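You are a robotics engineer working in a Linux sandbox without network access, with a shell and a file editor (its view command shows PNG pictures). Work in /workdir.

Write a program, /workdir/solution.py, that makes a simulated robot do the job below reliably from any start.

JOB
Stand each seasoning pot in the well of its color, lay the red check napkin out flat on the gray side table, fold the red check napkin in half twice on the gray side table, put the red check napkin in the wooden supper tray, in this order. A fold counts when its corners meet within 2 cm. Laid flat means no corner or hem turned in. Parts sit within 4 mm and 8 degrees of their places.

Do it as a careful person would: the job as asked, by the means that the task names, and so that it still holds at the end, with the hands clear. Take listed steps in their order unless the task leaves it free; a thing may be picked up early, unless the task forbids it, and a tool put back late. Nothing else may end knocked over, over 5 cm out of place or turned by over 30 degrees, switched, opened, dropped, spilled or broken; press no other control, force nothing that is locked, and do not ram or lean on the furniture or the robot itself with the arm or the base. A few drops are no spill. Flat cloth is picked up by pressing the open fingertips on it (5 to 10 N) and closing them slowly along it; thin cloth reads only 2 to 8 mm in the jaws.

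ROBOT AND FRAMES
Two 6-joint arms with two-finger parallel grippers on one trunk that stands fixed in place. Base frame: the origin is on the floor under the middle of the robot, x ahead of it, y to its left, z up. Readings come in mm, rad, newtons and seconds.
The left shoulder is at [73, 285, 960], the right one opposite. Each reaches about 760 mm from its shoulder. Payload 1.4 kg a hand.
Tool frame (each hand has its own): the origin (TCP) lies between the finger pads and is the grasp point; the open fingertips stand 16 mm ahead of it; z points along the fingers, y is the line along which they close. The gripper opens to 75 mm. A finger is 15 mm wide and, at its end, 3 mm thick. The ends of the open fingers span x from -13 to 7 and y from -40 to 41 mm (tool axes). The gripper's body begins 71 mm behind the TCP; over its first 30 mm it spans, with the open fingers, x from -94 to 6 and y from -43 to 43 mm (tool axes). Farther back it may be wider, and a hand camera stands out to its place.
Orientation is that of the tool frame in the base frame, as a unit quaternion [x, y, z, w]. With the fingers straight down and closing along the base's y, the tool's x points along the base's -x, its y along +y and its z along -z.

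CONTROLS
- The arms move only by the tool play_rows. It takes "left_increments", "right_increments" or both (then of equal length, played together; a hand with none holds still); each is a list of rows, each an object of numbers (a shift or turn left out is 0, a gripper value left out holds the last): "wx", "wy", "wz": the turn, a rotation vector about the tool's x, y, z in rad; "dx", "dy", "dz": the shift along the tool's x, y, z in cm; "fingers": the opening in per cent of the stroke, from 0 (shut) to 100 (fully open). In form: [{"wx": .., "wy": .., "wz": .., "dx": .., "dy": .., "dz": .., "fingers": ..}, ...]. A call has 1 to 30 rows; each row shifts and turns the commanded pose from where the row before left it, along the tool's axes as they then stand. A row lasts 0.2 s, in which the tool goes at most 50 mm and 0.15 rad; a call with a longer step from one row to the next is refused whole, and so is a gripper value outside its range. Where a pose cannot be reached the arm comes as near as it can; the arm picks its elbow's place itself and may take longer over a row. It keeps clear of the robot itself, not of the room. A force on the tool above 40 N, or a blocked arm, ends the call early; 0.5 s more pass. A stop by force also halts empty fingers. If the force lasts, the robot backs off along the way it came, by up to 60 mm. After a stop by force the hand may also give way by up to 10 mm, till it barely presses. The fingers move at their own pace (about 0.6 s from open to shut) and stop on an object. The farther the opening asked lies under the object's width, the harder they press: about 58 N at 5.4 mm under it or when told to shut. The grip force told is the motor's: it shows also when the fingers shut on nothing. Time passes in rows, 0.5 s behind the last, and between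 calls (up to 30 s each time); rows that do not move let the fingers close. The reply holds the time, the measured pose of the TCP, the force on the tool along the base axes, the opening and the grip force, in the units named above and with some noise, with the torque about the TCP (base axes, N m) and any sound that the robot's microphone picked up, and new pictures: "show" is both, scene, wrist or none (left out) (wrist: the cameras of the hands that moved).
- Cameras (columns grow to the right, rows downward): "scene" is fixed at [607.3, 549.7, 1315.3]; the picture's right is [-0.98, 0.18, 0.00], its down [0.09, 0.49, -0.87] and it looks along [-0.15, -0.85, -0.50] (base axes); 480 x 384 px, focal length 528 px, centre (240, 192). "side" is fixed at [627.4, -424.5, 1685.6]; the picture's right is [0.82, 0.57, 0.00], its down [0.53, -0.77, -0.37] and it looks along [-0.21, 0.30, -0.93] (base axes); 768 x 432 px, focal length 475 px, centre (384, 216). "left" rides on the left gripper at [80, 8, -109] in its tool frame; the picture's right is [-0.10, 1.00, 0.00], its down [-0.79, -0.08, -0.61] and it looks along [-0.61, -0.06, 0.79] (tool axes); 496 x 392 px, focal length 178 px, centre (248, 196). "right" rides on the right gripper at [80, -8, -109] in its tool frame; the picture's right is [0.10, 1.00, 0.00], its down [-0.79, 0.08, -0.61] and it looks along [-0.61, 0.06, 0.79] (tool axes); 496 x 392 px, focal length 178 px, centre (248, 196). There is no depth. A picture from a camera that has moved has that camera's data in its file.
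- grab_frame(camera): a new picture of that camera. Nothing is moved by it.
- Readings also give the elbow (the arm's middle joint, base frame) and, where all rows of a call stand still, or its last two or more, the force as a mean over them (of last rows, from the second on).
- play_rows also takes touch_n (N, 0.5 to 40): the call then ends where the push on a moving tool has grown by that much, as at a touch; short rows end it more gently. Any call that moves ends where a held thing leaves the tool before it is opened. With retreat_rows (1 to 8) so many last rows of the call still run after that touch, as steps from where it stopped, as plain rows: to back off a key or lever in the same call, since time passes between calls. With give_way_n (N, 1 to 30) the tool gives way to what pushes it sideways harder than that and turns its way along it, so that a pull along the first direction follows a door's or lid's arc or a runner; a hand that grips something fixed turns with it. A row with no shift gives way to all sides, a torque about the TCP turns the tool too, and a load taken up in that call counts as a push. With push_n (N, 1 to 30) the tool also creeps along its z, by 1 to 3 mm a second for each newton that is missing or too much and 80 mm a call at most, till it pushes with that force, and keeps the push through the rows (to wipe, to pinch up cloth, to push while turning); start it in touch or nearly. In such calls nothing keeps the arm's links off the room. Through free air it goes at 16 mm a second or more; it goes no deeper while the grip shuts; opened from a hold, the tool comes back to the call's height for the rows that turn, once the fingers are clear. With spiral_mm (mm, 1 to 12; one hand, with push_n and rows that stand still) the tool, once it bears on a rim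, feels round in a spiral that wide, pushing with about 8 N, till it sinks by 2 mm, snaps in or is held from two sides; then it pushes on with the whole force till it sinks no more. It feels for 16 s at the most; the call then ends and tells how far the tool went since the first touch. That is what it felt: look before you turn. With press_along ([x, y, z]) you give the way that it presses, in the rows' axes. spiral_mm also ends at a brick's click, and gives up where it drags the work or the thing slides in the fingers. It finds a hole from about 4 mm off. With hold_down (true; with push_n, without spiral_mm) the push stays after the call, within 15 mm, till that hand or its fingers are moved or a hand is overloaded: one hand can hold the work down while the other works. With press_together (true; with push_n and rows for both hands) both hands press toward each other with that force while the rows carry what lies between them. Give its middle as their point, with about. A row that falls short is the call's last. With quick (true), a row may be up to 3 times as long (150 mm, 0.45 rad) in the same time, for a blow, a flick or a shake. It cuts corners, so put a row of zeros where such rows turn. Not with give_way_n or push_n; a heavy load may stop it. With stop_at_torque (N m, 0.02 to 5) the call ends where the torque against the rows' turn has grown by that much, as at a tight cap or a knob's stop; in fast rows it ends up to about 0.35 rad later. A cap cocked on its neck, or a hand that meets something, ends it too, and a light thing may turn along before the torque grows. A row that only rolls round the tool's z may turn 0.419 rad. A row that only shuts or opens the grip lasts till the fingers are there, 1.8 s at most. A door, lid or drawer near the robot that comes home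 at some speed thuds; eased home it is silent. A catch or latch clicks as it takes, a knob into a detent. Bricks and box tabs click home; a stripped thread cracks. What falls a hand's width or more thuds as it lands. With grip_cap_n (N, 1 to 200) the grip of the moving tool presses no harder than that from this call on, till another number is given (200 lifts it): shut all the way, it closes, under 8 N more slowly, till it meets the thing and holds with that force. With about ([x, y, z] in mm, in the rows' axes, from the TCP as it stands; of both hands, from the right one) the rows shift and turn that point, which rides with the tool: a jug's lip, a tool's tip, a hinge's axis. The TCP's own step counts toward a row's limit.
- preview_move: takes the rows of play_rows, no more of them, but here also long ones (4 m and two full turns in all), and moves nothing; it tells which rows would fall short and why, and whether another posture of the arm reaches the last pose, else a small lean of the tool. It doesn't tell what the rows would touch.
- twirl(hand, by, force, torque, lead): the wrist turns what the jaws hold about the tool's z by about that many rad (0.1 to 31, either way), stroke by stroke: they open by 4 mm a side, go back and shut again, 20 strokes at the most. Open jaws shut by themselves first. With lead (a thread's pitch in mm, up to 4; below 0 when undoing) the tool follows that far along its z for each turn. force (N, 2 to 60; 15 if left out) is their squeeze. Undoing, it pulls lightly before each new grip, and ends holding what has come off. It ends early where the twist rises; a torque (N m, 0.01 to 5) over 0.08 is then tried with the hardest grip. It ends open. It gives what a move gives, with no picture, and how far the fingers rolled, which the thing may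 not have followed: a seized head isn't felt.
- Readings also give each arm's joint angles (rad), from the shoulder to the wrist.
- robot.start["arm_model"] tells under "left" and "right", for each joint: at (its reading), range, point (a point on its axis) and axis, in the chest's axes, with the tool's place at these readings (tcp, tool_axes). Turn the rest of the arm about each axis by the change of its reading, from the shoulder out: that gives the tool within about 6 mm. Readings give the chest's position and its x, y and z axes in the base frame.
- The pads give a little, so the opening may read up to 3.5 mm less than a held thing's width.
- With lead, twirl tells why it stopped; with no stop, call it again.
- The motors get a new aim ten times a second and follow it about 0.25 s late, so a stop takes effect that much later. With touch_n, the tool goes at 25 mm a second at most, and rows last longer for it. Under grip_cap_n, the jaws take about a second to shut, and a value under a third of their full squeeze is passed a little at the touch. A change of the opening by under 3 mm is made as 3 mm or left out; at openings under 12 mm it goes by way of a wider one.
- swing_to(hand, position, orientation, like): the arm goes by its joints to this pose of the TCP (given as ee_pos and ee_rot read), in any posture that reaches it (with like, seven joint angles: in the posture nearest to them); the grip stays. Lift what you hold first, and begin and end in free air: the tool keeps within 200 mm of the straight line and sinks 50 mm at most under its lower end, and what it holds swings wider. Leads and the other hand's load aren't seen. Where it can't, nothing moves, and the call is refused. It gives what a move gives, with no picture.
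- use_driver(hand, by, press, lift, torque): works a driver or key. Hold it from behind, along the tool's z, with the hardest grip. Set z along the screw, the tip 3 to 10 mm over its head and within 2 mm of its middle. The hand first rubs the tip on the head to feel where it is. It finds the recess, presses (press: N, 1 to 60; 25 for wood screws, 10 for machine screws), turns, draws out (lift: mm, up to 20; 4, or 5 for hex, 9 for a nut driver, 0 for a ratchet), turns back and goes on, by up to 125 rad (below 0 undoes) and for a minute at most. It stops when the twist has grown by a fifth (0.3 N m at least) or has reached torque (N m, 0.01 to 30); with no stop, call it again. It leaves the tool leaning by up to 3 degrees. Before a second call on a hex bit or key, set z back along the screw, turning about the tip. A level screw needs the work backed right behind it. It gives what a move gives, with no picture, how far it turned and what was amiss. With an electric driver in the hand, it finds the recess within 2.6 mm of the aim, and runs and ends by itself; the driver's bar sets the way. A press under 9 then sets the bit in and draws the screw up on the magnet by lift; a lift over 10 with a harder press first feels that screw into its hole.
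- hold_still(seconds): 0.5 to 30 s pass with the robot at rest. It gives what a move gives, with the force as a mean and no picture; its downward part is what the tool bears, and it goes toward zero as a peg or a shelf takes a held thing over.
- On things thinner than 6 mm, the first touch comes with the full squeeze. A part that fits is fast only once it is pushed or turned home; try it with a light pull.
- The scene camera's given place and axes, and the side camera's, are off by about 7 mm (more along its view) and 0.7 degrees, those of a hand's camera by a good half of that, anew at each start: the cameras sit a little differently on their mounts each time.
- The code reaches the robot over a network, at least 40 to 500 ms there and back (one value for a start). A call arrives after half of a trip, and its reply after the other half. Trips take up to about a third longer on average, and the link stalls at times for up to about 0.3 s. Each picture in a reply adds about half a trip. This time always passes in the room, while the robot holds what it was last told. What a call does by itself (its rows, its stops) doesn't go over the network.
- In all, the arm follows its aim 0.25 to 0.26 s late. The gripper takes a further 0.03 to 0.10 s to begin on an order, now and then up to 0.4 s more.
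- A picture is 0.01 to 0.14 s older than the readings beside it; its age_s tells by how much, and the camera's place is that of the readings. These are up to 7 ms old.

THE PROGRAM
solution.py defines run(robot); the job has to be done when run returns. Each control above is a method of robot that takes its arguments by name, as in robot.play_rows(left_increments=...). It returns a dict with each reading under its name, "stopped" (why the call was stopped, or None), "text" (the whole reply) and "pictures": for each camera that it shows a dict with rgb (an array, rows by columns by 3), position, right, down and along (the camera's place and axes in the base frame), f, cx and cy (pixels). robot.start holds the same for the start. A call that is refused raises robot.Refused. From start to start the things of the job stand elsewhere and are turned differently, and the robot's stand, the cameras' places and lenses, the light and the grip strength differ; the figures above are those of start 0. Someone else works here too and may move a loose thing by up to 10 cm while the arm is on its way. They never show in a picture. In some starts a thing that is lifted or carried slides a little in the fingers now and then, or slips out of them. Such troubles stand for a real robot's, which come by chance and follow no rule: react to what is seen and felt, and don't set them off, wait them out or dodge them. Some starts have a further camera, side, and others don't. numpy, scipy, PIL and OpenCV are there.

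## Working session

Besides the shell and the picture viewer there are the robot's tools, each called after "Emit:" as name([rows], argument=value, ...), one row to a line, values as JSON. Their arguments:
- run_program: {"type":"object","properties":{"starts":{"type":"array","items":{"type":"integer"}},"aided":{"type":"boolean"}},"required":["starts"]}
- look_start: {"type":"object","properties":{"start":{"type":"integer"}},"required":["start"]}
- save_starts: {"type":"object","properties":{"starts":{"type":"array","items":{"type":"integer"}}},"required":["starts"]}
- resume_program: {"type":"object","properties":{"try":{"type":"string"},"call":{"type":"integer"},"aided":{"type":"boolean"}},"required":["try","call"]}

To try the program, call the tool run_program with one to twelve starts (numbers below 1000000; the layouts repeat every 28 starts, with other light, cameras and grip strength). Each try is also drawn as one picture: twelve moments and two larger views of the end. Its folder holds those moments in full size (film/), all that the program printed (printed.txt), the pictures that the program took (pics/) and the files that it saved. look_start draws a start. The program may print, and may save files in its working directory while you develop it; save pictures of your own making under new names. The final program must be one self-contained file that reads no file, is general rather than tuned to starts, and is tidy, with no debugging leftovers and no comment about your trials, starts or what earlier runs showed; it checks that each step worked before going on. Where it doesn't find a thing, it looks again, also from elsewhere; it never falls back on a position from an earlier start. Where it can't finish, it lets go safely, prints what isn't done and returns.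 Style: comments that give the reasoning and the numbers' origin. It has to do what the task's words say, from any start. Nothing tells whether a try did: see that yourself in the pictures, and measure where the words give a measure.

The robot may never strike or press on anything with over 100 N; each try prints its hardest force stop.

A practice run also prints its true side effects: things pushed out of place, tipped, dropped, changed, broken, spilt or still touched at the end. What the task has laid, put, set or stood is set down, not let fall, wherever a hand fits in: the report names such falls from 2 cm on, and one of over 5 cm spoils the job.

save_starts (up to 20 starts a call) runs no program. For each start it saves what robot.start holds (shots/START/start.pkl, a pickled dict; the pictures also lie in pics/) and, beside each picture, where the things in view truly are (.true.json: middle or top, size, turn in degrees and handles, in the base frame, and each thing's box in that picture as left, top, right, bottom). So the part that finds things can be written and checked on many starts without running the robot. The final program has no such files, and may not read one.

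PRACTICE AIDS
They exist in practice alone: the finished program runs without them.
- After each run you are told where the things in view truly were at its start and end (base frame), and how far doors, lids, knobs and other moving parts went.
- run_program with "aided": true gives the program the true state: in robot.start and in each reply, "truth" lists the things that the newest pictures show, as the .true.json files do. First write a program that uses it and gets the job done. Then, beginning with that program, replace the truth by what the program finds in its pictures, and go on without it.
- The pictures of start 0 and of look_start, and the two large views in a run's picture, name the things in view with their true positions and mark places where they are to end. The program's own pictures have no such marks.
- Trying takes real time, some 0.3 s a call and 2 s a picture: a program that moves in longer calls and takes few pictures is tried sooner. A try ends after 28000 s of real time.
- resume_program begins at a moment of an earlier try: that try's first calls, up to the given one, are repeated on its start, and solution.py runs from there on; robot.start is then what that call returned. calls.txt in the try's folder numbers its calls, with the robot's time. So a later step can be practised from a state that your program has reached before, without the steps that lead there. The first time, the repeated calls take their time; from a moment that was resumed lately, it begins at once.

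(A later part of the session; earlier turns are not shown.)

```bash
cd /workdir && cat src/60_clothsight.py
```

```text
# ---------------------------------------------------------- seeing the napkin
CHECK, CHECKS = 14.8, 20   # the napkin has 20 by 20 checks: red where two stripes cross, pink on one, white on none


def disc(pixels):
    return cv2.getStructuringElement(cv2.MORPH_ELLIPSE, (pixels, pixels))


class Sight:
    """A level region seen from above, each point in the view that looks down on it most steeply."""

    def __init__(self, views, low, high, z):
        # The two hands' views disagree by some mm, so only those of the last hand are joined.
        planes = [Map(view, low, high, z, 1.5) for view in views if view.name == views[-1].name]
        self.plane, self.xy = planes[0], planes[0].xy
        merit = np.array([cv2.erode(plane.seen, disc(5)) / (1 + (plane.lean(self.xy) ** 2).sum(2)) for plane in planes])
        best = merit.argmax(0)[None, ..., None]
        self.rgb = np.take_along_axis(np.array([plane.rgb for plane in planes]), best, 0)[0]
        self.seen = (merit.max(0) > 0).astype(np.float32)
        u, v = chroma(cv2.GaussianBlur(self.rgb, (0, 0), 0.7))
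        tinted = (u > 0.22) & (v < 0.28) & (self.seen > 0)   # wood is yellower
        closed = cv2.morphologyEx(np.pad(tinted, 20).astype(np.uint8), cv2.MORPH_CLOSE, disc(19))[20:-20, 20:-20]
        self.reddish = cv2.morphologyEx(closed, cv2.MORPH_OPEN, disc(5))
        count, labels, stats, _ = cv2.connectedComponentsWithStats(self.reddish)
        self.cloth = (labels == 1 + stats[1:, 4].argmax() if count > 1 else labels > 0).astype(np.float32)
        self.points = self.xy[self.cloth > 0]
        self.area = len(self.points) * 1.5 ** 2
        # The number of stripes at each point. Red has u near 1.3, and pink a third of that.
        red = np.percentile(u[self.cloth > 0], 88) if self.area else 1.3
        self.stripes = (np.interp(u / red, [0.06, 0.33, 0.9], [0, 1, 2]) * tinted.any() * (v < 0.35) * self.seen).astype(np.float32)
        self.patches = patches(self)
        # Raised cloth is displaced differently in each view, which breaks the checks where two of them meet.
        self.parts = [Sight([view], low, high, z) for view in views if len(views) > 1]

    def read(self, layer, xy):
        return self.plane.read(layer, np.asarray(xy)[..., :2])

    def shift_in(self, view, point):
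        """How far the cloth round `point` lies from here in another view, and how badly the two match."""
        near = Sight([view], point - 60, point + 60, self.plane.z)
        weight = near.seen * np.exp(-0.5 * ((near.xy - point[:2]) ** 2).sum(2) / 25 ** 2)
        shifts = np.mgrid[-13:14, -13:14].reshape(2, -1).T   # the pattern repeats after two checks
        misfit = np.array([(weight * (near.stripes - self.read(self.stripes, near.xy - shift)) ** 2).sum()
                           for shift in shifts]) / (weight.sum() + 1e-6)
        return at(shifts[misfit < misfit.min() + 0.01].mean(0), 0), misfit.min()

    def outline(self, point, along, out):
        """Points of the napkin's outline from `point` on, 5 mm apart, until it turns off by 35 degrees."""
        offsets = [0.0] * 5
        for s in range(5, 300, 5):
            across = offsets[-1] + np.arange(-12, 13)
            inside = self.read(self.cloth, point + s * along + across[:, None] * out) > 0.5
            offset = across[0] + inside.sum()
            if not inside[:3].all() or inside[-3:].any() or abs(offset - offsets[-5]) > 17:
                break
            offsets.append(offset)
        return point + 5 * np.arange(len(offsets) - 4)[:, None] * along + np.array(offsets[4:])[:, None] * out


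def junctions(sight):
    """Places where a red, a white and two pink checks meet, and the direction to the red one."""
    step = sight.plane.step
    grid = np.mgrid[-7:8, -7:8].transpose(1, 2, 0) * step
    window = (np.linalg.norm(grid, axis=2) < 10.6).astype(np.float32)
    window /= window.sum()
    level = sight.stripes - 1
    angles = np.arange(0, 360, 10)
    misfit = []
    for angle in angles:
        pattern = np.tanh(grid @ rot_z(np.radians(angle - 45))[:2, :2] / 2.5).mean(2).astype(np.float32)
        misfit.append((window * pattern ** 2).sum() - 2 * cv2.filter2D(level, -1, window * pattern))
    misfit = np.array(misfit) + cv2.filter2D(level ** 2, -1, window)
    least = misfit.min(0)
    i, j = np.nonzero((least < 0.14) & (least == cv2.erode(least, disc(11))))
    # Places and directions between the samples come from weighted means round each minimum.
    weight = np.exp(-misfit / 0.03).astype(np.float32)
    sums = [cv2.blur(layer, (5, 5))[i, j] for layer in
            (weight.sum(0), weight.sum(0)[..., None] * sight.xy, np.tensordot(weight, circle(36), (0, 0)))]
    places, reds = sums[1] / sums[0][:, None], unit(sums[2])
    # At a hem the table passes for a white check, but not for a pink one.
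    across = 8 * reds[:, ::-1] * [-1, 1]
    true = np.minimum(sight.read(sight.stripes, places + across), sight.read(sight.stripes, places - across)) > 0.45
    return places[true], reds[true]


STEPS = np.array([[1, 0], [0, 1], [-1, 0], [0, -1]])


def linked(places, reds):
    """Which junctions are neighbours. Only the sides of whole checks count, so that a link
    does not jump from one layer of cloth to another that happens to lie alike."""
    way = places[None] - places[:, None]
    along = unit(way)
    slant = (along * reds[:, None]).sum(2)
    mirrored = reds[:, None] - 2 * slant[..., None] * along   # a neighbour's red check is the mirror image
    links = ((abs(np.linalg.norm(way, axis=2) - CHECK) < 4.5) & (abs(abs(slant) - 0.69) < 0.23)
             & ((mirrored * reds[None]).sum(2) > 0.9))
    links = (links & links.T).astype(np.float32)
    diagonal = (links @ links == 2) & ~np.eye(len(places), dtype=bool)
    return (links > 0) & (diagonal.astype(np.float32) @ links > 0)


class Patch:
    """A piece of the napkin whose checks can be followed without a break. `nodes` holds, for each
    junction's column and row, its place and the directions of rising columns and rows there.
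    `hems` holds, for each of the STEPS, the junctions in the last line before a hem."""

    def __init__(self, sight, places, reds, links, seed, taken):
        self.nodes = {}
        queue = [((0, 0), seed)]
        for index, k in queue:
            if index not in self.nodes and not taken[k]:
                axes = rot_z(np.radians(bearing(reds[k]) - bearing((-1.0) ** np.array(index))))[:2, :2].T
                self.nodes[index], taken[k] = (places[k], axes), True
                queue += [(tuple(index + STEPS[(STEPS @ axes @ (places[j] - places[k])).argmax()]), j)
                          for j in np.flatnonzero(links[k])]
        self.hems = []
        for out in STEPS:
            last = [index for index in self.nodes if tuple(index + out) not in self.nodes
                    and abs(self.hem_depth(sight, index, out) - CHECK) < 4.5]
            lines = [out @ index for index in last]
            self.hems.append([index for index in last if out @ index == max(lines, key=lines.count)])

    def lines(self):
        """For each of the STEPS, how many of them lead to the last line of junctions."""
        return np.array([out @ hem[0] if hem else max(out @ index for index in self.nodes)
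                         for out, hem in zip(STEPS, self.hems)])

    def around(self, index, reach=2.0):
        """The place at this column and row, which need not be whole, and the steps to the next ones."""
        offsets = np.array(list(self.nodes)) - index
        weight = 1 / (1 + ((offsets / reach) ** 2).sum(1, keepdims=True)) ** 2
        places = np.array([place for place, _ in self.nodes.values()])
        fit = np.linalg.lstsq(weight * np.c_[np.ones(len(offsets)), offsets], weight * places, rcond=None)[0]
        return fit[0], fit[1:]

    def hem_depth(self, sight, index, out):
        """How far beyond a junction, in the grid's direction `out`, the checks end on the bare table; or 0."""
        place, axes = self.nodes[index]
        red = (-1.0) ** np.array(index)   # towards the stripes
        along = (red * (out == 0)) @ axes
        depths = np.arange(3, 28.0)
        lines = place + depths[:, None, None] * (out @ axes) + CHECK / 2 * np.array([[-1], [0.7], [1], [1.3]]) * along
        stripes = sight.read(sight.stripes, lines)
        plain, striped, level = stripes[:, 0], stripes[:, 1:].mean(1), 1 + (red @ out > 0)
        if (sight.read(sight.seen, lines).min() < 0.9 or max(striped[-7:].mean(), plain[-7:].mean()) > 0.25
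                or abs(striped[:7].mean() - level) > 0.5 or abs(plain[:7].mean() - level + 1) > 0.45):
            return 0
        return depths[3] + (striped[3:] > 0.4 * striped[2:7].mean()).sum() - 0.5


def patches(sight):
    """All patches, the largest first."""
    places, reds = junctions(sight)
    links = linked(places, reds)
    taken = ~links.any(1)
    found = [Patch(sight, places, reds, links, seed, taken) for seed in np.argsort(-links.sum(1)) if not taken[seed]]
    return sorted(found, key=lambda patch: -len(patch.nodes))
```

```bash
cd /workdir && cat src/70_clothmoves.py src/75_spread.py
```

```text
# ------------------------------------------------------------- handling cloth
TIP = np.array([6.0, 0, 16])   # the end of the fingers' edge that touches first when the hand leans
CLOTH_Z = TABLE_Z + 3
# The orientations a hand may take, as heading, lean and tilt in the frame of the cloth it holds.
# The ridge that a pinch raises runs along that frame's x at the headings 0 and 180.
ANGLE_GRID = np.mgrid[-180:180:15, 4:69:8, -45:46:15].reshape(3, -1).T
TURNS = np.array([aim(heading, lean) @ rot_x(np.radians(tilt)) for heading, lean, tilt in ANGLE_GRID])
BARRED = 1e4   # the cost of what cannot be done


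def degrees_between(A, B):
    """The angles between all orientations of one stack and all of another."""
    return np.degrees(np.arccos(np.clip((A.reshape(-1, 9) @ B.reshape(-1, 9).T - 1) / 2, -1, 1)))


def tip(rig, hand):
    p, R = rig.tool(hand)
    return p + R @ TIP


def tip_pose(point, R):
    return point - R @ TIP, R


class Station:
    """A point on the way of one or both hands: where their fingertips are, how the cloth between
    the fingers is turned, how much it matters that they don't twist it, and which hands
    have to bear on the table with both fingertips."""

    def __init__(self, tips, frame, care=1.0, level=()):
        self.tips, self.frame, self.care, self.level = tips, frame, care, level

    def choices(self, rig, hand, opening):
        """The orientations that the arm reaches and that have room, and their costs."""
        k = np.flatnonzero((ANGLE_GRID[:, 2] == 0) | (hand not in self.level))
        p, R = tip_pose(self.tips[hand], self.frame @ TURNS[k])
        q = posture(hand, p - rig.cal.shift(hand, R), R)[0] - rig.cal.joint_error(hand, HOME_JOINTS)
        reached = np.minimum(q - JOINT_MIN, JOINT_MAX - q).min(1) > 0.06
        k, elbow = k[reached], q[reached, 2]
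        pose = tip_pose(self.tips[hand], self.frame @ TURNS[k])
        gap = np.minimum(rig.clearance(hand, pose, opening), over_work(rig, hand_points(hand, pose, opening)))
        twist, _, tilt = np.degrees(np.arcsin(TURNS[k, :, 1].T.clip(-1, 1)))
        cost = (self.care * ((twist / 20) ** 2 + (tilt / 35) ** 2) + ((ANGLE_GRID[k, 1] - 12) / 30) ** 2
                + 4 * ramp(elbow, 0.85, 0.55) + 4 * ramp(gap, 16, 4))
        return pose[1][gap > 4], cost[gap > 4]


def over_work(rig, points):
    """The least gap between a hand's points and the tray's walls or, but for the fingers, the table."""
    u, v, z = np.moveaxis(within(rig.cal.tray, points), -1, 0)
    outside = np.maximum(abs(u) - TRAY_HALF[0], abs(v) - TRAY_HALF[1])
    inside = np.minimum(BAY_HALF[0] - abs(u - BAY[0]), BAY_HALF[1] - abs(v))
    return np.minimum(np.max([outside, inside, z - TRAY_RIM_Z], 0).min(-1), z[..., FINGER_POINTS:].min(-1) - CLOTH_Z)


def plan_way(rig, stations, opening, held=False):
    """Poses for each hand at all stations, and their cost; None if there is no such way.
    With `held`, the way goes on from the hands' present orientations.

    Each hand's cheapest chain of orientations is found by dynamic programming. The hands take
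    turns at it, each keeping clear of the other's last chain."""
    choices = {}
    for i in np.argsort([not station.level for station in stations], kind="stable"):
        for hand in stations[i].tips:
            choices[hand, i] = stations[i].choices(rig, hand, opening)
            if not len(choices[hand, i][0]):
                return None
    balls = {(hand, i): arm_balls(hand, tip_pose(stations[i].tips[hand], R)) for (hand, i), (R, _) in choices.items()}
    hands, chosen, costs = list(stations[-1].tips), {}, {}
    for hand in hands * len(hands):
        total, before, back = np.zeros(1), rig.goal(hand)[1][None] if held else None, {}
        for i in [i for i, station in enumerate(stations) if hand in station.tips]:
            R, cost = choices[hand, i]
            other = OTHER[hand], i
            if other in balls:
                # At first the other hand is only known to need room round its fingertips.
                gap = gap_between(balls[hand, i], balls[other][chosen[other]] if other in chosen
                                  else balls[other][0, :1] + [0, 0, 30, 15])
                cost = cost + 2 * ramp(gap, 15, 0) + np.maximum(-gap, 0) + BARRED * (gap < -6)
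            turn = np.zeros((1, len(R))) if before is None else degrees_between(before, R)
            ways = total[:, None] + (turn / 25) ** 2 + BARRED * (turn > 55)
            back[i], total, before = ways.argmin(0), ways.min(0) + cost, R
        k, costs[hand] = total.argmin(), total.min()
        for i in reversed(back):
            chosen[hand, i], k = k, back[i][k]
    if max(costs.values()) > BARRED:
        return None
    return sum(costs.values()), [{hand: tip_pose(point, choices[hand, i][0][chosen[hand, i]])
                                  for hand, point in station.tips.items()} for i, station in enumerate(stations)]


def taking(tips, frame, care):
    """The stations for pinching these points, one hand after the other: above and on its point.
    The hand that holds already may lean aside."""
    stations, holding = [], {}
    for hand, point in tips.items():
        stations += [Station({**holding, hand: point + 85 * UP}, frame, 0.3 * care),
                     Station({**holding, hand: point}, frame, 2 * care, [hand])]
        holding[hand] = point + 10 * UP
    return stations


def follow(rig, way, step=20):
    """Go through these poses. If the cloth slips from one hand, the other still has to set it down."""
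    while way:
        stopped = rig.move({hand: [poses[hand] for poses in way] for hand in way[0]}, step=step)
        if not stopped:
            return
        if "left the tool" not in stopped:
            raise Trouble(stopped)
        far = [sum(np.linalg.norm(rig.tool(hand)[0] - poses[hand][0]) for hand in poses) for poses in way]
        way = way[min(np.argmin(far) + 1, len(way) - 1):]


def press_way(hand, point, R):
    """Leaning fingers skid outwards under a push straight down; a push that leans back as much doesn't."""
    out = outward(hand, point)
    return unit(-UP - out * np.tan(0.8 * np.arcsin(R[:, 2] @ out)))


def press_cloth(rig, hand, rows, newtons):
    R = rig.tool(hand)[1]
    way = press_way(hand, tip(rig, hand), R)
    rig.play({hand: rows}, push_n=-newtons * way[2], press_along=(way @ R).tolist())


def holds_cloth(rig, hand):
    return rig.opening(hand) > 0.4   # empty fingers read 0, one thickness about 1


def pinch(rig, hand, pose, opening, newtons=6.0):
    """From above, press the open fingertips on the cloth, shut them and lift a little. True if they hold it."""
    point, R = pose[0] + pose[1] @ TIP, pose[1]
    way = press_way(hand, point, R)
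    near = tip_pose(point + 5 * way / way[2], R)
    for harder in (0, 3):
        rig.go({hand: [(near[0] + 25 * UP, R)]}, opening=opening + 3 * harder)
        rig.go({hand: [near]}, step=12)
        rig.settle(hand, near, 1.5)
        press_cloth(rig, hand, [{}] * 5, newtons + harder)
        LOG('   pressed', hand, within(rig.room, point)[:2], ANGLES(R), tip(rig, hand) - point)
        strokes = np.linspace(rig.opening(hand) / 0.75, 0, int(opening / 11) + 1)[1:]
        press_cloth(rig, hand, [{"fingers": min(f, 100)} for f in strokes], newtons + harder)
        rig.move({hand: [tip_pose(tip(rig, hand) + 8 * UP, R)]}, step=10)
        LOG('   pinched', tip(rig, hand) - point, 'w', rig.opening(hand), 't', rig.reading['t'])
        if holds_cloth(rig, hand):
            return True
    return False


def take(rig, way, opening, sight=None, newtons=6.0):
    """Pinch as planned by `taking`. With the `sight` that the plan rests on, each hand first looks
    from close by where its point really is. If one hand fails, both let go.
    Returns the rest of the way, or None."""
    hands = list(way[-1])
    for i, hand in list(enumerate(hands))[::-1] if sight else ():
        rig.travel(hand, way[2 * i][hand], opening=opening)
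        shift, misfit = sight.shift_in(rig.look(hand), carried(way[2 * i + 1][hand], TIP[None])[0])
        LOG('   close', hand, shift[:2], round(misfit, 2))
        if i:
            rig.park(hand)
        for poses in way[2 * i:2 * len(hands) + 1]:
            poses[hand] = poses[hand][0] + shift, poses[hand][1]
    for i, hand in enumerate(hands):
        above, on = way[2 * i:2 * i + 2]
        if i:
            follow(rig, [{hands[0]: on[hands[0]]}])
        rig.travel(hand, above[hand], opening=opening)
        if not pinch(rig, hand, on[hand], opening, newtons):
            rig.grip({hand: opening for hand in on})
            withdraw(rig, hands[i::-1])
            return None
    return way[2 * len(hands):]


def unpinch(rig, hand, opening, away):
    """The pinch in reverse, which irons its ridge out. The finger towards `away` does all the moving."""
    R = rig.tool(hand)[1]
    press_cloth(rig, hand, [{}] * 4, 5)
    step = 0.1 * opening / 2 / 5 * np.sign(R[:, 1] @ away)
    press_cloth(rig, hand, [{"fingers": f, "dy": step} for f in np.linspace(0, opening / 0.75, 6)[1:]], 5)


def withdraw(rig, hands):
    """Draw open fingers back along themselves, and up."""
    for hand in hands:
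        p, R = rig.tool(hand)
        ways = [[(first, R), (at(first - back * outward(hand, p), max(first[2], 835)), R)]
                for first in (p - 25 * R[:, 2] + 10 * UP, p + 30 * UP) for back in (0, 25, 60, -25)]
        rig.go({hand: max(ways, key=lambda way: min(min(rig.slack(hand, pose), rig.clearance(hand, pose, rig.opening(hand)) / 30, 0.1)
                                                    for pose in way))}, step=20)


# ------------------------------------------------------- spreading the napkin
TABLE_FRONT = -250.0      # in the room's frame, as are all places below
FREE_MIDDLES = (313, 335, 352)   # y of the napkin's middle: between the tray and the neighbours, or more to the left
HANG_Z = 1040.0           # the napkin's length over the table
PINCH_OPENING = 44.0
LEAST_SPAN = 85.0         # between two pinches, which only hands that lean apart can manage
CORNER_INSET = 55.0       # a pinch nearer to a corner leaves it curled
# The ways of the fingertips (x, height) that lay a hanging napkin down, away from the robot (1) or
# towards it (-1). They go farther than its length, so that its trailing hem is dragged straight.
LAYING = {1: ((-262, 297), (-258, 215), (-228, 140), (-170, 80), (-100, 42), (-25, 20), (20, 12), (46, 6)),
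          -1: ((60, 297), (70, 215), (15, 185), (-50, 140), (-115, 80), (-165, 28), (-198, 12), (-228, 6))}
HEAP_LAYING = ((50, 297), (60, 215), (15, 175), (-60, 125), (-125, 60), (-170, 12))


def survey_cloth(rig):
    """These views cover the free table from both sides, without the hand in the way."""
    views = []
    rig.grip({hand: 75 for hand in SIDE})
    rig.park("right")
    for hand, tour in (("left", [(-20, 410, -15)]), ("right", [(-150, 300, 5), (-40, 280, 10), (70, 320, 15)])):
        poses = [rig.vantage(hand, place(rig.room, [x, y, TABLE_Z]), 960, heading, 0) for x, y, heading in tour]
        views += [rig.look_from(hand, pose) for pose in poses if pose]
        rig.park(hand)
    return Sight(views, place(rig.room, [-290, 100, 0]), place(rig.room, [WALLS[0], 520, 0]), CLOTH_Z - 1)


class Hold:
    """Two points to pinch. The napkin is laid down with the side `out` ahead."""

    def __init__(self, merit, points, out, on_hem):
        self.merit, self.out, self.on_hem = merit, unit(at(out, 0)), on_hem
        self.points = [at(point, CLOTH_Z) for point in points]
        self.wide = on_hem and np.linalg.norm(points[1] - points[0]) > 160


def on_table(rig, points):
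    return points[within(rig.room, np.c_[points, 0 * points[:, 0]])[:, 0] > TABLE_FRONT + 14]


def hem_holds(rig, sight):
    """Holds on hems that lie in the open, as far apart as these can be followed."""
    for patch in sight.patches:
        for k, hem in enumerate(patch.hems):
            if len(hem) < 2:
                continue
            out = unit(np.mean([STEPS[k] @ patch.nodes[index][1] for index in hem], 0))
            along = np.array([-out[1], out[0]])
            line, ends, corners = [patch.nodes[index][0] for index in hem], np.zeros(2), np.zeros(2, bool)
            for i, sign in enumerate((-1, 1)):
                step, side = STEPS[(k + sign) % 4], patch.hems[(k + sign) % 4]
                last = max(hem, key=lambda index: step @ index)
                missing = step @ np.subtract(side[0], last) if len(side) > 1 else -1
                corners[i] = 0 <= missing < 5
                if corners[i]:
                    ends[i] = sign * patch.nodes[last][0] @ along + CHECK * (1 + missing) - CORNER_INSET
                else:
                    line += list(sight.outline(patch.nodes[last][0] + CHECK * out, sign * along, out) - CHECK * out)
                    ends[i] = max(sign * along @ point for point in line) - 12
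            # A short straight edge without a corner may as well be a fold.
            if not corners.any() and len(hem) < 10:
                continue
            if not corners.all():
                ends += corners * np.clip(135 - ends.sum(), 0, 12)
                ends -= ~corners * max(ends.sum() - (CHECK * CHECKS - 2 * CORNER_INSET), 0) / (~corners).sum()
            line = np.array(sorted(line, key=lambda point: point @ along))
            points = np.array([s * along + np.interp(s, line @ along, line @ out) * out for s in ends * [-1, 1]])
            if ends.sum() > LEAST_SPAN and len(on_table(rig, points)) == 2:
                yield Hold(7 * len(hem) + ends.sum() + 25 * corners.sum(), points, out, True)


def footprint(rig, sight):
    """Points of the table that have cloth on them. What stands up also hides the table behind it,
    but another piece of table in each view."""
    solid = np.all([(part.reddish > 0) | (part.seen < 1) for part in [sight] + sight.parts], 0)
    return on_table(rig, sight.xy[solid & (sight.cloth > 0)])


def heap_holds(rig, sight, inset):
    """Holds on opposite ends of whatever lies there."""
    cloth = footprint(rig, sight)
    for line in range(30, 151, 15):
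        s = cloth @ towards(line)[:2]
        ends = [cloth[abs(sign * s - (sign * s).max() + inset) < 19].mean(0) for sign in (-1, 1)]
        across = np.cross(UP, at(ends[1] - ends[0], 0))
        yield Hold(0.5 * np.linalg.norm(across), ends, across, False)


def pair(rig, middle, line, width, **options):
    """A station with both hands on a level line of this bearing, from the right hand to the left one."""
    return Station({hand: middle + SIDE[hand] * width / 2 * towards(line) for hand in SIDE},
                   rot_z(np.radians(line - 90)), **options)


def laying(rig, hold, lead, y, width):
    """The stations from where the napkin hangs to where it is let go."""
    way = LAYING[lead] if hold.on_hem else HEAP_LAYING
    return [pair(rig, place(rig.room, [x, y, CLOTH_Z + z]), 90 + np.degrees(rig.room[2]), width,
                 care=(0.4 + ramp(z, 200, 50)) * (1 if hold.on_hem else 0.05),
                 level=SIDE if z < 8 and hold.wide else ()) for x, z in way]


def plan_spread(rig, hold, lead, y):
    """The whole way for one hold: over it, on it, up, round until the hands are side by side, and down."""
    line = bearing(np.cross(UP, lead * hold.out))
    right, left = sorted(hold.points, key=lambda point: point @ towards(line))
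    middle, line, width = (left + right) / 2, bearing(left - right), np.linalg.norm(left - right)
    down = laying(rig, hold, lead, y, width)
    top, turn = sum(down[0].tips.values()) / 2, wrap(90 + np.degrees(rig.room[2]) - line)
    if abs(turn) > 115:
        return None
    care = 1 if hold.on_hem else 0.02
    grip = pair(rig, middle, line, width)
    up = [pair(rig, at(middle + s * (top - middle), z), line + s * turn, width, care=0.4 * care)
          for s, z in ((0, 810), (0.15, 890), (0.45, 960), (0.75, 1015))]
    return plan_way(rig, taking(grip.tips, grip.frame, care) + up + down, PINCH_OPENING)


def span(rig):
    return np.linalg.norm(tip(rig, "left") - tip(rig, "right"))


def pull_taut(rig, hold, lead, y):
    """Move the hands apart until they lag, which they do by 1 mm for each newton. Returns their span."""
    width = span(rig)
    while width < 330 and width - span(rig) < 7 and all(holds_cloth(rig, hand) for hand in SIDE):
        width += 12
        plan = plan_way(rig, laying(rig, hold, lead, y, width)[:1], 10, held=True)
        if not plan:
            break
        follow(rig, plan[1], step=12)
    LOG('   taut', round(width), round(span(rig)), rig.opening('left'), rig.opening('right'))
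    return span(rig) - 3


def spread(rig, sight, hold, lead, y, way):
    """Lift the napkin by this hold, stretch it and lay it down."""
    way = take(rig, way, PINCH_OPENING, sight if hold.on_hem else None)
    if not way:
        return False
    follow(rig, way[:5], step=25)
    width = pull_taut(rig, hold, lead, y)
    DEBUG_LOOK(rig, 'taut')
    down = None
    while not down and width > 70:
        down = plan_way(rig, laying(rig, hold, lead, y, width), PINCH_OPENING, held=True)
        width -= 25
    follow(rig, down[1] if down else way[4:], step=15)
    DEBUG_LOOK(rig, 'low')
    if hold.wide:
        for hand in SIDE:
            unpinch(rig, hand, PINCH_OPENING + 16, SIDE[hand] * towards(90))
    else:
        rig.grip({hand: 36 for hand in SIDE})
    withdraw(rig, SIDE)
    return True


def choose_spread(rig, sight, liking, inset=31):
    """The most promising of the holds that the arms can manage, with its direction, place and way."""
    options = [(hold.merit + liking[lead] + 40 * lead * hold.out[0], hold, lead)
               for part in [sight] + sight.parts for hold in hem_holds(rig, part) for lead in (1, -1)]
    options += [(hold.merit, hold, -1) for hold in heap_holds(rig, sight, inset)]
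    best = (-np.inf,)
    for merit, hold, lead in sorted(options, key=lambda option: -option[0]):
        for y in FREE_MIDDLES if merit - 10 > best[0] else ():
            plan = plan_spread(rig, hold, lead, y)
            LOG('   option', round(merit), hold.on_hem, lead, y, [within(rig.room, p)[:2].round().tolist() for p in hold.points], plan and round(plan[0]))
            if plan and merit - 0.6 * plan[0] > best[0]:
                best = merit - 0.6 * plan[0], hold, lead, y, plan[1]
            if plan and plan[0] < 60:
                break
    return best[1:]


def fetch(rig, sight):
    """Draw the napkin, by its leading part, to where both hands reach it."""
    cloth = footprint(rig, sight)
    shift = place(rig.room, [-110, FREE_MIDDLES[0], 0]) - at(cloth.mean(0), 0)
    point = at(cloth[cloth @ shift[:2] >= np.percentile(cloth @ shift[:2], 40)].mean(0), CLOTH_Z)
    ends = [point + 60 * UP, point + shift + 60 * UP, point + shift + 25 * unit(shift) + 15 * UP]
    way = cheapest(plan_way(rig, taking({hand: point}, np.eye(3), 0.02) + [Station({hand: end}, np.eye(3), 0.02) for end in ends],
                            PINCH_OPENING) for hand in SIDE)
    way = way and take(rig, way, PINCH_OPENING)
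    if not way:
        return False
    follow(rig, way)
    rig.grip({hand: 36 for hand in way[0]})
    withdraw(rig, way[0])
    return True
```

```bash
cd /workdir && cat src/80_fold.py dev/devtools.py dev/cloth3.py dev/e22.py dev/e21.py dev/build.py dev/lib.py dev/states.py
```

```text
# --------------------------------------------------------- folding the napkin
# A pinch across the line of a fold raises a ridge on it. Lifted by that, the napkin hangs in two
# equal halves, and it is laid down with the crease ahead, along this way (travel, height).
FOLD_LAYING = ((0, 165), (50, 142), (100, 122), (150, 85), (190, 35), (205, 9))


def plan_lay(rig, tips, line, end, lead, tilt, opening, profile=FOLD_LAYING):
    """The way from pinching a ridge of bearing `line` at `tips` to laying it down at `end`, going
    towards `lead`. The fingers tilt to point back along the cloth, which then need not bend."""
    middle = sum(tips.values()) / len(tips)
    turn = wrap(2 * (lead + 90 - line)) / 2

    def station(point, turned, tilted, care):
        R = rot_z(np.radians(turned * turn))
        frame = rot(np.radians(tilted * tilt) * np.cross(UP, towards(lead))) @ R @ rot_z(np.radians(line))
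        return Station({hand: point + R @ (p - middle) for hand, p in tips.items()}, frame, care)

    points = [end + (s - profile[-1][0]) * towards(lead) + z * UP for s, z in profile]
    up = [station(at(middle + s * (points[0] - middle), z), s, 0, 3) for s, z in ((0, 830), (0.1, 905), (0.55, 915))]
    down = [station(point, 1, min(i / 3, 1), 3) for i, point in enumerate(points)]
    return plan_way(rig, taking(tips, rot_z(np.radians(line)), 10) + up + down, opening)


def cheapest(plans):
    plans = [plan for plan in plans if plan]
    LOG('   plans', [round(plan[0]) for plan in plans])
    return min(plans, key=lambda plan: plan[0])[1] if plans else None


def lay(rig, way, opening, sight, newtons):
    way = way and take(rig, way, opening, sight, newtons)
    if not way:
        return False
    follow(rig, way[:4], step=15)
    DEBUG_LOOK(rig, 'hang')
    follow(rig, way[4:], step=15)
    rig.grip({hand: 16 for hand in way[0]})
    withdraw(rig, way[0])
    return True


def grid_axes(patch):
    """The middle of a patch, and its steps that lead away from the robot and to the left."""
    lines = patch.lines()
    middle = (lines[:2] - lines[2:]) / 2
    ways = STEPS @ patch.around(middle, 5)[1]
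    return middle, STEPS[ways[:, 0].argmax()], STEPS[ways[:, 1].argmax()]


def first_fold(rig, sight):
    patch = sight.patches[0]
    middle, _, left = grid_axes(patch)
    tips = {hand: at(patch.around(middle + SIDE[hand] * 8 * left)[0], CLOTH_Z) for hand in SIDE}
    LOG('FOLD1', patch.lines(), [within(rig.room, p)[:2] for p in tips.values()])
    lead = 180 + np.degrees(rig.room[2])
    way = cheapest(plan_lay(rig, tips, bearing(tips["left"] - tips["right"]), place(rig.room, [x, y, CLOTH_Z]), lead, 40, 48)
                   for x in (-205, -170) for y in FREE_MIDDLES[:2])
    return lay(rig, way, 48, sight, 6)


def second_fold(rig, sight):
    patch = sight.patches[0]
    middle, ahead, _ = grid_axes(patch)
    point, steps = patch.around(middle, 3)
    LOG('FOLD2', patch.lines(), within(rig.room, at(point, 0))[:2])
    lead = -90 + np.degrees(rig.room[2])
    way = cheapest(plan_lay(rig, {"right": at(point, CLOTH_Z + 1)}, bearing(ahead @ steps), place(rig.room, [x, 215, CLOTH_Z + 1]), lead, 40, 56)
                   for x in (-130, -100))
    return lay(rig, way, 56, sight, 7)


TRAY_LAYING = ((0, 165), (15, 135), (60, 115), (110, 80), (150, 35), (165, 9))


def to_tray(rig, sight, inside=12):
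    patch = sight.patches[0]
    middle, ahead, left = grid_axes(patch)
    point, steps = patch.around(middle, 3)
    inward = unit(at(left @ steps, 0))
    depths = np.arange(120)
    edge = at(point, CLOTH_Z + 1) - inward * (sight.read(sight.cloth, at(point, 0) - depths[:, None] * inward) > 0.5).sum()
    LOG('TRAY', patch.lines(), within(rig.room, edge)[:2])
    lead = 90 + np.degrees(rig.cal.tray[2])
    way = cheapest(plan_lay(rig, {"right": edge + inside * inward}, bearing(ahead @ steps),
                            place(rig.cal.tray, BAY + [0, 66, 4]), lead, tilt, 44, TRAY_LAYING) for tilt in (35, 20))
    return lay(rig, way, 44, sight, 8)


# ---- development only
import pickle, time, os, json
np.set_printoptions(precision=1, suppress=True, linewidth=170)
T0 = time.time()
def save_cal(rig): pickle.dump((rig.cal.state, rig.cal.cov, rig.fixed), open('cal.pkl', 'wb'))
import re
START = int(re.search(r'start(\d+)', os.getcwd()).group(1))
def dev_rig(robot):
    if robot.start['t'] == 0:
        rig = Rig(robot); rig.calibrate(); save_cal(rig)
        pickle.dump((rig.cal.state, rig.cal.cov, rig.fixed), open(f'/workdir/cache/{START}.pkl', 'wb'))
        return rig
    state, cov, fixed = pickle.load(open(f'/workdir/cache/{START}.pkl', 'rb'))
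    robot.start['pictures'] = {n: None for n in fixed}
    rig = Rig(robot); rig.cal.state, rig.cal.cov = state, cov; rig.room = rig.cal.tray.copy()
    rig.pots = {c: well_top(rig, c) for c in COLOURS}
    return rig
_look = Rig.look
_n = [0]
def _dev_look(self, name):
    g = self.robot.grab_frame(camera=name)
    view = View(name, g['pictures'][name], self.reading)
    self.cal.pose_view(view)
    if name in SIDE: view.hide_hand(view.tool, view.opening)
    _n[0] += 1; LAST_TRUTH[0] = g.get('truth')
    os.makedirs('views', exist_ok=True)
    pickle.dump(dict(name=name, picture=g['pictures'][name], reading={k: v for k, v in self.reading.items() if k not in ('pictures', 'truth', 'arm_model')}, camera=view.camera, tool=getattr(view, 'tool', None),
                     tools={h: self.tool(h) for h in SIDE}, truth=g.get('truth'), tray=self.cal.tray.copy()), open(f'views/{_n[0]:03d}_{name}.pkl', 'wb'))
    return view
Rig.look = _dev_look
_logf = open('log.txt', 'a')
def LOG(*a): print(*a, file=_logf, flush=True)
def ANGLES(R):
    d = R @ [0, 1, 0]; return int(round(np.degrees(np.arctan2(-d[0], d[1])))), int(round(np.degrees(np.arccos(-R[2, 2]))))
def DEBUG_HOVER(rig, colour, hover, foot):
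    v = rig.look('right'); T = {t['name']: t for t in LAST_TRUTH[0] or [] if 'centre' in t}
    if colour + ' seasoning pot' in T and 'wooden supper tray' in T:
        W = np.array(T['wooden supper tray']['centre'][:2]) + WELLS[COLOURS.index(colour), :2]; P = T[colour + ' seasoning pot']
        p, R = rig.tool('right')
        LOG('hover', colour, 'true off', np.array(P['centre']) - at(W, 797.5), 'tilt', P['tilt'], 'tray', rig.cal.tray[:2] - T['wooden supper tray']['centre'][:2])
LAST_TRUTH = [None]
_play = Rig.play
def _dev_play(self, rows, **o):
    r = _play(self, rows, **o)
    if r: LOG('   STOP', list(rows), r[:90], self.reading['t'])
    if re.search('short|reach|itself|other', self.reading['text']): LOG('   TEXT', [l[:200] for l in self.reading['text'].split('\n') if re.search('short|reach|itself|other', l)])
    snd = [l for l in self.reading['text'].split('\n') if 'sound' in l or 'heard' in l or 'thud' in l]
    if snd: LOG('   SOUND', snd, self.reading['t'])
    return r
Rig.play = _dev_play


def W(rig, x, y, z): return place(rig.room, [x, y, z])
def NAP(rig, tag=''):
    t = {t['name']: t for t in LAST_TRUTH[0] or [] if 'centre' in t}.get('red check napkin')
    if t is None: LOG('   NAP', tag, None); return
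    c = np.array(t['own_corners'], float); rig.corners = c; rig.open = t.get('lies_open') or 0
    LOG('NAP', tag, 'view', _n[0], (c - at(rig.room, 0)).round().astype(int).tolist(), t.get('lies_open'), t.get('top_z'), 'sides', np.linalg.norm(c - np.roll(c, 1, 0), axis=1).round().astype(int).tolist(), 't', rig.reading['t'], 'real', round(time.time() - T0), 'call', _calls[0])
    return c
def DEBUG_LOOK(rig, tag):
    rig.look('scene'); NAP(rig, tag)
_calls = [0]
def dev_start(robot):
    rig = dev_rig(robot)
    if robot.start['t'] == 0:
        try: seat_pots(rig)
        except Trouble as e: print('POTS', e)
        rig.park('right')
        pickle.dump((rig.cal.state, rig.cal.cov, rig.fixed), open(f'/workdir/cache/{START}.pkl', 'wb'))
    rig.handled = None; rig.grip({'right': 75}, grip_cap_n=200)
    LOG('CLOTH'); return rig

def CORN(rig, tag):
    c = NAP(rig, tag)
    if c is None: return 'none'
    D = np.linalg.norm(c[:, None] - c[None], axis=2); d = np.sort(D[np.triu_indices(4, 1)])
    return d.round().astype(int).tolist()
def FLAT(rig):
    c = rig.corners
    return rig.open > 0.95 and np.linalg.norm(c - np.roll(c, 1, 0), axis=1).min() > 281
def run(robot):
    rig = dev_start(robot); hist = []; misses = 0
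    try:
        for op in range(7):
            sight = survey_cloth(rig); found = sight.patches; NAP(rig, f'op{op}'); hist.append(rig.open)
            LOG('   patches', [len(p.nodes) for p in found], found and [len(h) for h in found[0].hems])
            if FLAT(rig) or op == 6: break
            choice = choose_spread(rig, sight, {1: 60, -1: -80}, 31 + 12 * misses)
            if not choice: hist.append('fetch'); fetch(rig, sight); continue
            hist.append(('hem' if choice[0].on_hem else 'heap') + '%+d' % choice[1])
            LOG('OP', hist[-1], choice[2], [within(rig.room, p)[:2].round().tolist() for p in choice[0].points])
            if spread(rig, sight, *choice): misses = 0
            else: misses += 1; hist.append('miss')
        if rig.open > 0.92:
            hist.append(first_fold(rig, sight)); sight = survey_cloth(rig); hist.append(CORN(rig, 'fold1')[:2])
            hist.append(second_fold(rig, sight)); sight = survey_cloth(rig); hist.append(CORN(rig, 'fold2'))
            hist.append(to_tray(rig, sight))
            rig.look_from('right', rig.vantage('right', place(rig.room, BAY), 930, 0, 0)); hist.append(CORN(rig, 'tray'))
    except Trouble as e: LOG('TROUBLE', e); hist.append(str(e))
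    print(*hist)
def run(robot):
    rig = dev_start(robot)
    sight = survey_cloth(rig); NAP(rig, 'flat')
    print('f1', first_fold(rig, sight)); sight = survey_cloth(rig); print(CORN(rig, 'fold1'))
    print('f2', second_fold(rig, sight)); sight = survey_cloth(rig); print(CORN(rig, 'fold2'))
    print('tray', to_tray(rig, sight))
    rig.look_from('right', rig.vantage('right', place(rig.room, BAY), 930, 0, 0)); print(CORN(rig, 'tray'))
import glob,sys
files=sorted(glob.glob('/workdir/src/[0-8]*.py'))+(sys.argv[1:] or ['/workdir/src/90_run.py'])
open('/workdir/solution.py','w').write(''.join(open(f).read() for f in files))
import glob,pickle,sys,json
sys.path.insert(0,'/workdir/dev')
for _f in sorted(glob.glob('/workdir/src/[0-8]*.py')): exec(compile(open(_f).read(),_f,'exec'))
np.set_printoptions(precision=2,suppress=True,linewidth=170)
from mont import mont
def truth_of(i):
    th={}
    for f in glob.glob(f'/workdir/shots/{i}/pics/*.true.json'):
        for t in json.load(open(f))['things']: th[t['name']+('_top' if 'top' in t else '')]=t
    return th
def load_view(f):
    d=pickle.load(open(f,'rb'));v=View(d['name'],d['picture'],d['reading']);v.camera=d['camera'];v.d=d;v.file=f
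    if v.name in SIDE: v.tool=d['tool'];v.hide_hand(v.tool,v.opening)
    v.truth={t['name']:t for t in d['truth'] or [] if 'centre' in t}
    return v
def bgr(im): return np.clip(im[...,::-1],0,255).astype(np.uint8)
def ortho(v,x0,x1,y0,y1,res=1.,z=742):
    X,Y=np.meshgrid(np.arange(x1,x0,-res),np.arange(y1,y0,-res),indexing='ij')
    im=bgr(sample(v.image,v.project(np.stack([X,Y,0*X+z],-1)))*1.3).copy()
    for x in range(int(x0)//50*50+50,int(x1),50):
        for y in range(int(y0)//50*50+50,int(y1),50): cv2.circle(im,(int((y1-y)/res),int((x1-x)/res)),1,(255,255,0),-1)
        cv2.putText(im,str(x),(0,int((x1-x)/res)),0,.35,(255,255,0))
    for y in range(int(y0)//50*50+50,int(y1),50): cv2.putText(im,str(y),(int((y1-y)/res)-10,im.shape[0]-3),0,.35,(255,255,0))
    n=v.truth.get('red check napkin')
    if n:
        for i,c in enumerate(n['own_corners']):
            c=v.on_plane(v.project(np.array(c,float)),z);cv2.putText(im,str(i),(int((y1-c[1])/res)+3,int((x1-c[0])/res)),0,.4,(0,255,0));cv2.circle(im,(int((y1-c[1])/res),int((x1-c[0])/res)),2,(0,255,0),-1)
    return im
class FakeRobot:
    def __init__(s, fixed):
        s.start={'pictures':{n:None for n in fixed},'t':1}
        for h in SIDE:
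            p,R=np.array([215.,320*SIDE[h],1000]),aim(0,5)
            s.start.update({h+'_ee_pos':p,h+'_ee_rot':Rotation.from_matrix(R).as_quat(),h+'_joint angles':np.insert(inverse(h,p,R),2,0),h+'_gripper_width':75.})
def fake_rig(start,tray=None):
    state,cov,fixed=pickle.load(open(f'/workdir/cache/{start}.pkl','rb'))
    rig=Rig(FakeRobot(fixed));rig.cal.state,rig.cal.cov=state,cov
    if tray is not None: rig.cal.state[:3]=tray
    rig.room=rig.cal.tray.copy();rig.pots={c:well_top(rig,c) for c in COLOURS};return rig
def LOG(*a): pass
class KinRobot(FakeRobot):
    """kinematic stand-in, to catch slips of the pen; pictures: a flat image warped from a Sight"""
    Refused=RuntimeError
    def __init__(s,fixed,S=None):
        super().__init__(fixed);s.r=dict(s.start,stopped=None,text='',t=0);s.S=S;s.n=0
        for h in SIDE: s.r[h+'_ft_force']=[0,0,0]
    def play_rows(s,**k):
        s.r=dict(s.r);s.n+=1
        for h in SIDE:
            rows=k.get(h+'_increments')
            if not rows: continue
            assert 1<=len(rows)<=30
            p,R=read_pose(s.r,h)
            for row in rows:
                d=np.array([10*row.get(a,0) for a in ('dx','dy','dz')]);w=[row.get(a,0) for a in ('wx','wy','wz')]
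                assert np.linalg.norm(d)<=50 and np.linalg.norm(w)<=.15,row
                json.dumps(row)
                p=p+R@d;R=R@rot(w)
                if 'fingers' in row: assert 0<=row['fingers']<=100;s.r[h+'_gripper_width']=max(row['fingers']*.75,1.5)
            q=inverse(h,p,R)
            s.r.update({h+'_ee_pos':p,h+'_ee_rot':Rotation.from_matrix(R).as_quat()})
            if q is not None: s.r[h+'_joint angles']=np.insert(q,2,0)
        return s.r
    def grab_frame(s,camera):
        p,R=read_pose(s.r,camera if camera in SIDE else 'right');g=-SIDE.get(camera,-1)
        A=R@np.array([[.1*g,1,0],[-.79,.08*g,-.61],[-.61,.06*g,.79]]).T
        pic=dict(rgb=np.full((392,496,3),120,np.uint8),position=p+R@[80,-8*g,-109],right=A[:,0],down=A[:,1],along=A[:,2],f=178,cx=248,cy=196)
        if s.S is not None and camera in SIDE:
            v=View(camera,pic,s.r);s.rig.cal.pose_view(v)
            im=s.S.read(s.S.rgb,v.on_plane(np.stack(np.meshgrid(np.arange(496)+.5,np.arange(392)+.5),-1),742));pic['rgb']=np.where(im>0,im,120).clip(0,255).astype(np.uint8)
        return {'pictures':{camera:pic}}
def kin_rig(start,S=None):
    rig=fake_rig(start,None if S is None else S.tray);rig.robot=KinRobot(rig.fixed,S);rig.robot.rig=rig;return rig
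def ANGLES(R):
    d = R @ [0, 1, 0]; return int(round(np.degrees(np.arctan2(-d[0], d[1])))), int(round(np.degrees(np.arccos(-R[2, 2])))), int(round(np.degrees(np.arcsin(R[2,1]))))
def DEBUG_LOOK(*a): pass
def DEBUG_HOVER(*a): pass
# usage: states.py run[,run] starts [scale] : orthophotos of all NAP-tagged hand views
from lib import *
import re,os
ims=[];lab=[];cols=0;rowsl=[]
pat=sys.argv[4] if len(sys.argv)>4 else '.'
for s in sys.argv[2].split(','):
    d=f'/workdir/runs/{sys.argv[1]}_start{s}';row=[]
    for l in open(d+'/log.txt'):
        m=re.match(r'NAP (\S+) view (\d+)',l)
        if not m or not re.search(pat,m.group(1)): continue
        f=glob.glob(f'{d}/views/{int(m.group(2)):03d}_*.pkl')[0]
        if 'scene' in f or 'side' in f: continue
        n=int(m.group(2));vs=[load_view(g) for k in range(n-(3 if int(sys.argv[1])>41 else 2),n+1) for g in glob.glob(f'{d}/views/{k:03d}_[rl]*.pkl')]
        t=vs[0].d['tray'];res=1/float(sys.argv[3])
        X,Y=np.meshgrid(np.arange(t[0]+170,t[0]-290,-res),np.arange(t[1]+530,t[1]+100,-res),indexing='ij');Q=np.stack([X,Y,0*X+742],-1)
        w=np.array([(sample(v.free,v.project(Q))>.99)*(unit(v.camera[0]-Q)[...,2]+.01)/np.linalg.norm(v.camera[0]-Q,axis=2) for v in vs])
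        I=np.array([sample(v.image,v.project(Q)) for v in vs]);im=np.take_along_axis(I,w.argmax(0)[None,...,None],0)[0]
        im=bgr(im*200/np.percentile(im[...,0],97)).copy()
        nn=vs[-1].truth.get('red check napkin')
        for i,c in enumerate(nn['own_corners'] if nn else []):
            u,v=int((t[1]+530-c[1])/res),int((t[0]+170-c[0]-3)/res);cv2.circle(im,(u,v),2,(0,255,0),-1);cv2.putText(im,str(i),(u+3,v),0,.4,(0,255,0))
        row.append((im,f'{s} {m.group(1)}'))
    rowsl.append(row)
cols=max(map(len,rowsl))
if len(rowsl)==1 or cols<3:
    flat=[x for r in rowsl for x in r];mont([x[0] for x in flat],cols=min(len(flat),int(1700/flat[0][0].shape[1])),labels=[x[1] for x in flat])
else:
    for r in rowsl: r+=[(np.zeros_like(rowsl[0][0][0]),'')]*(cols-len(r))
    mont([x[0] for r in rowsl for x in r],cols=cols,labels=[x[1] for r in rowsl for x in r])
```

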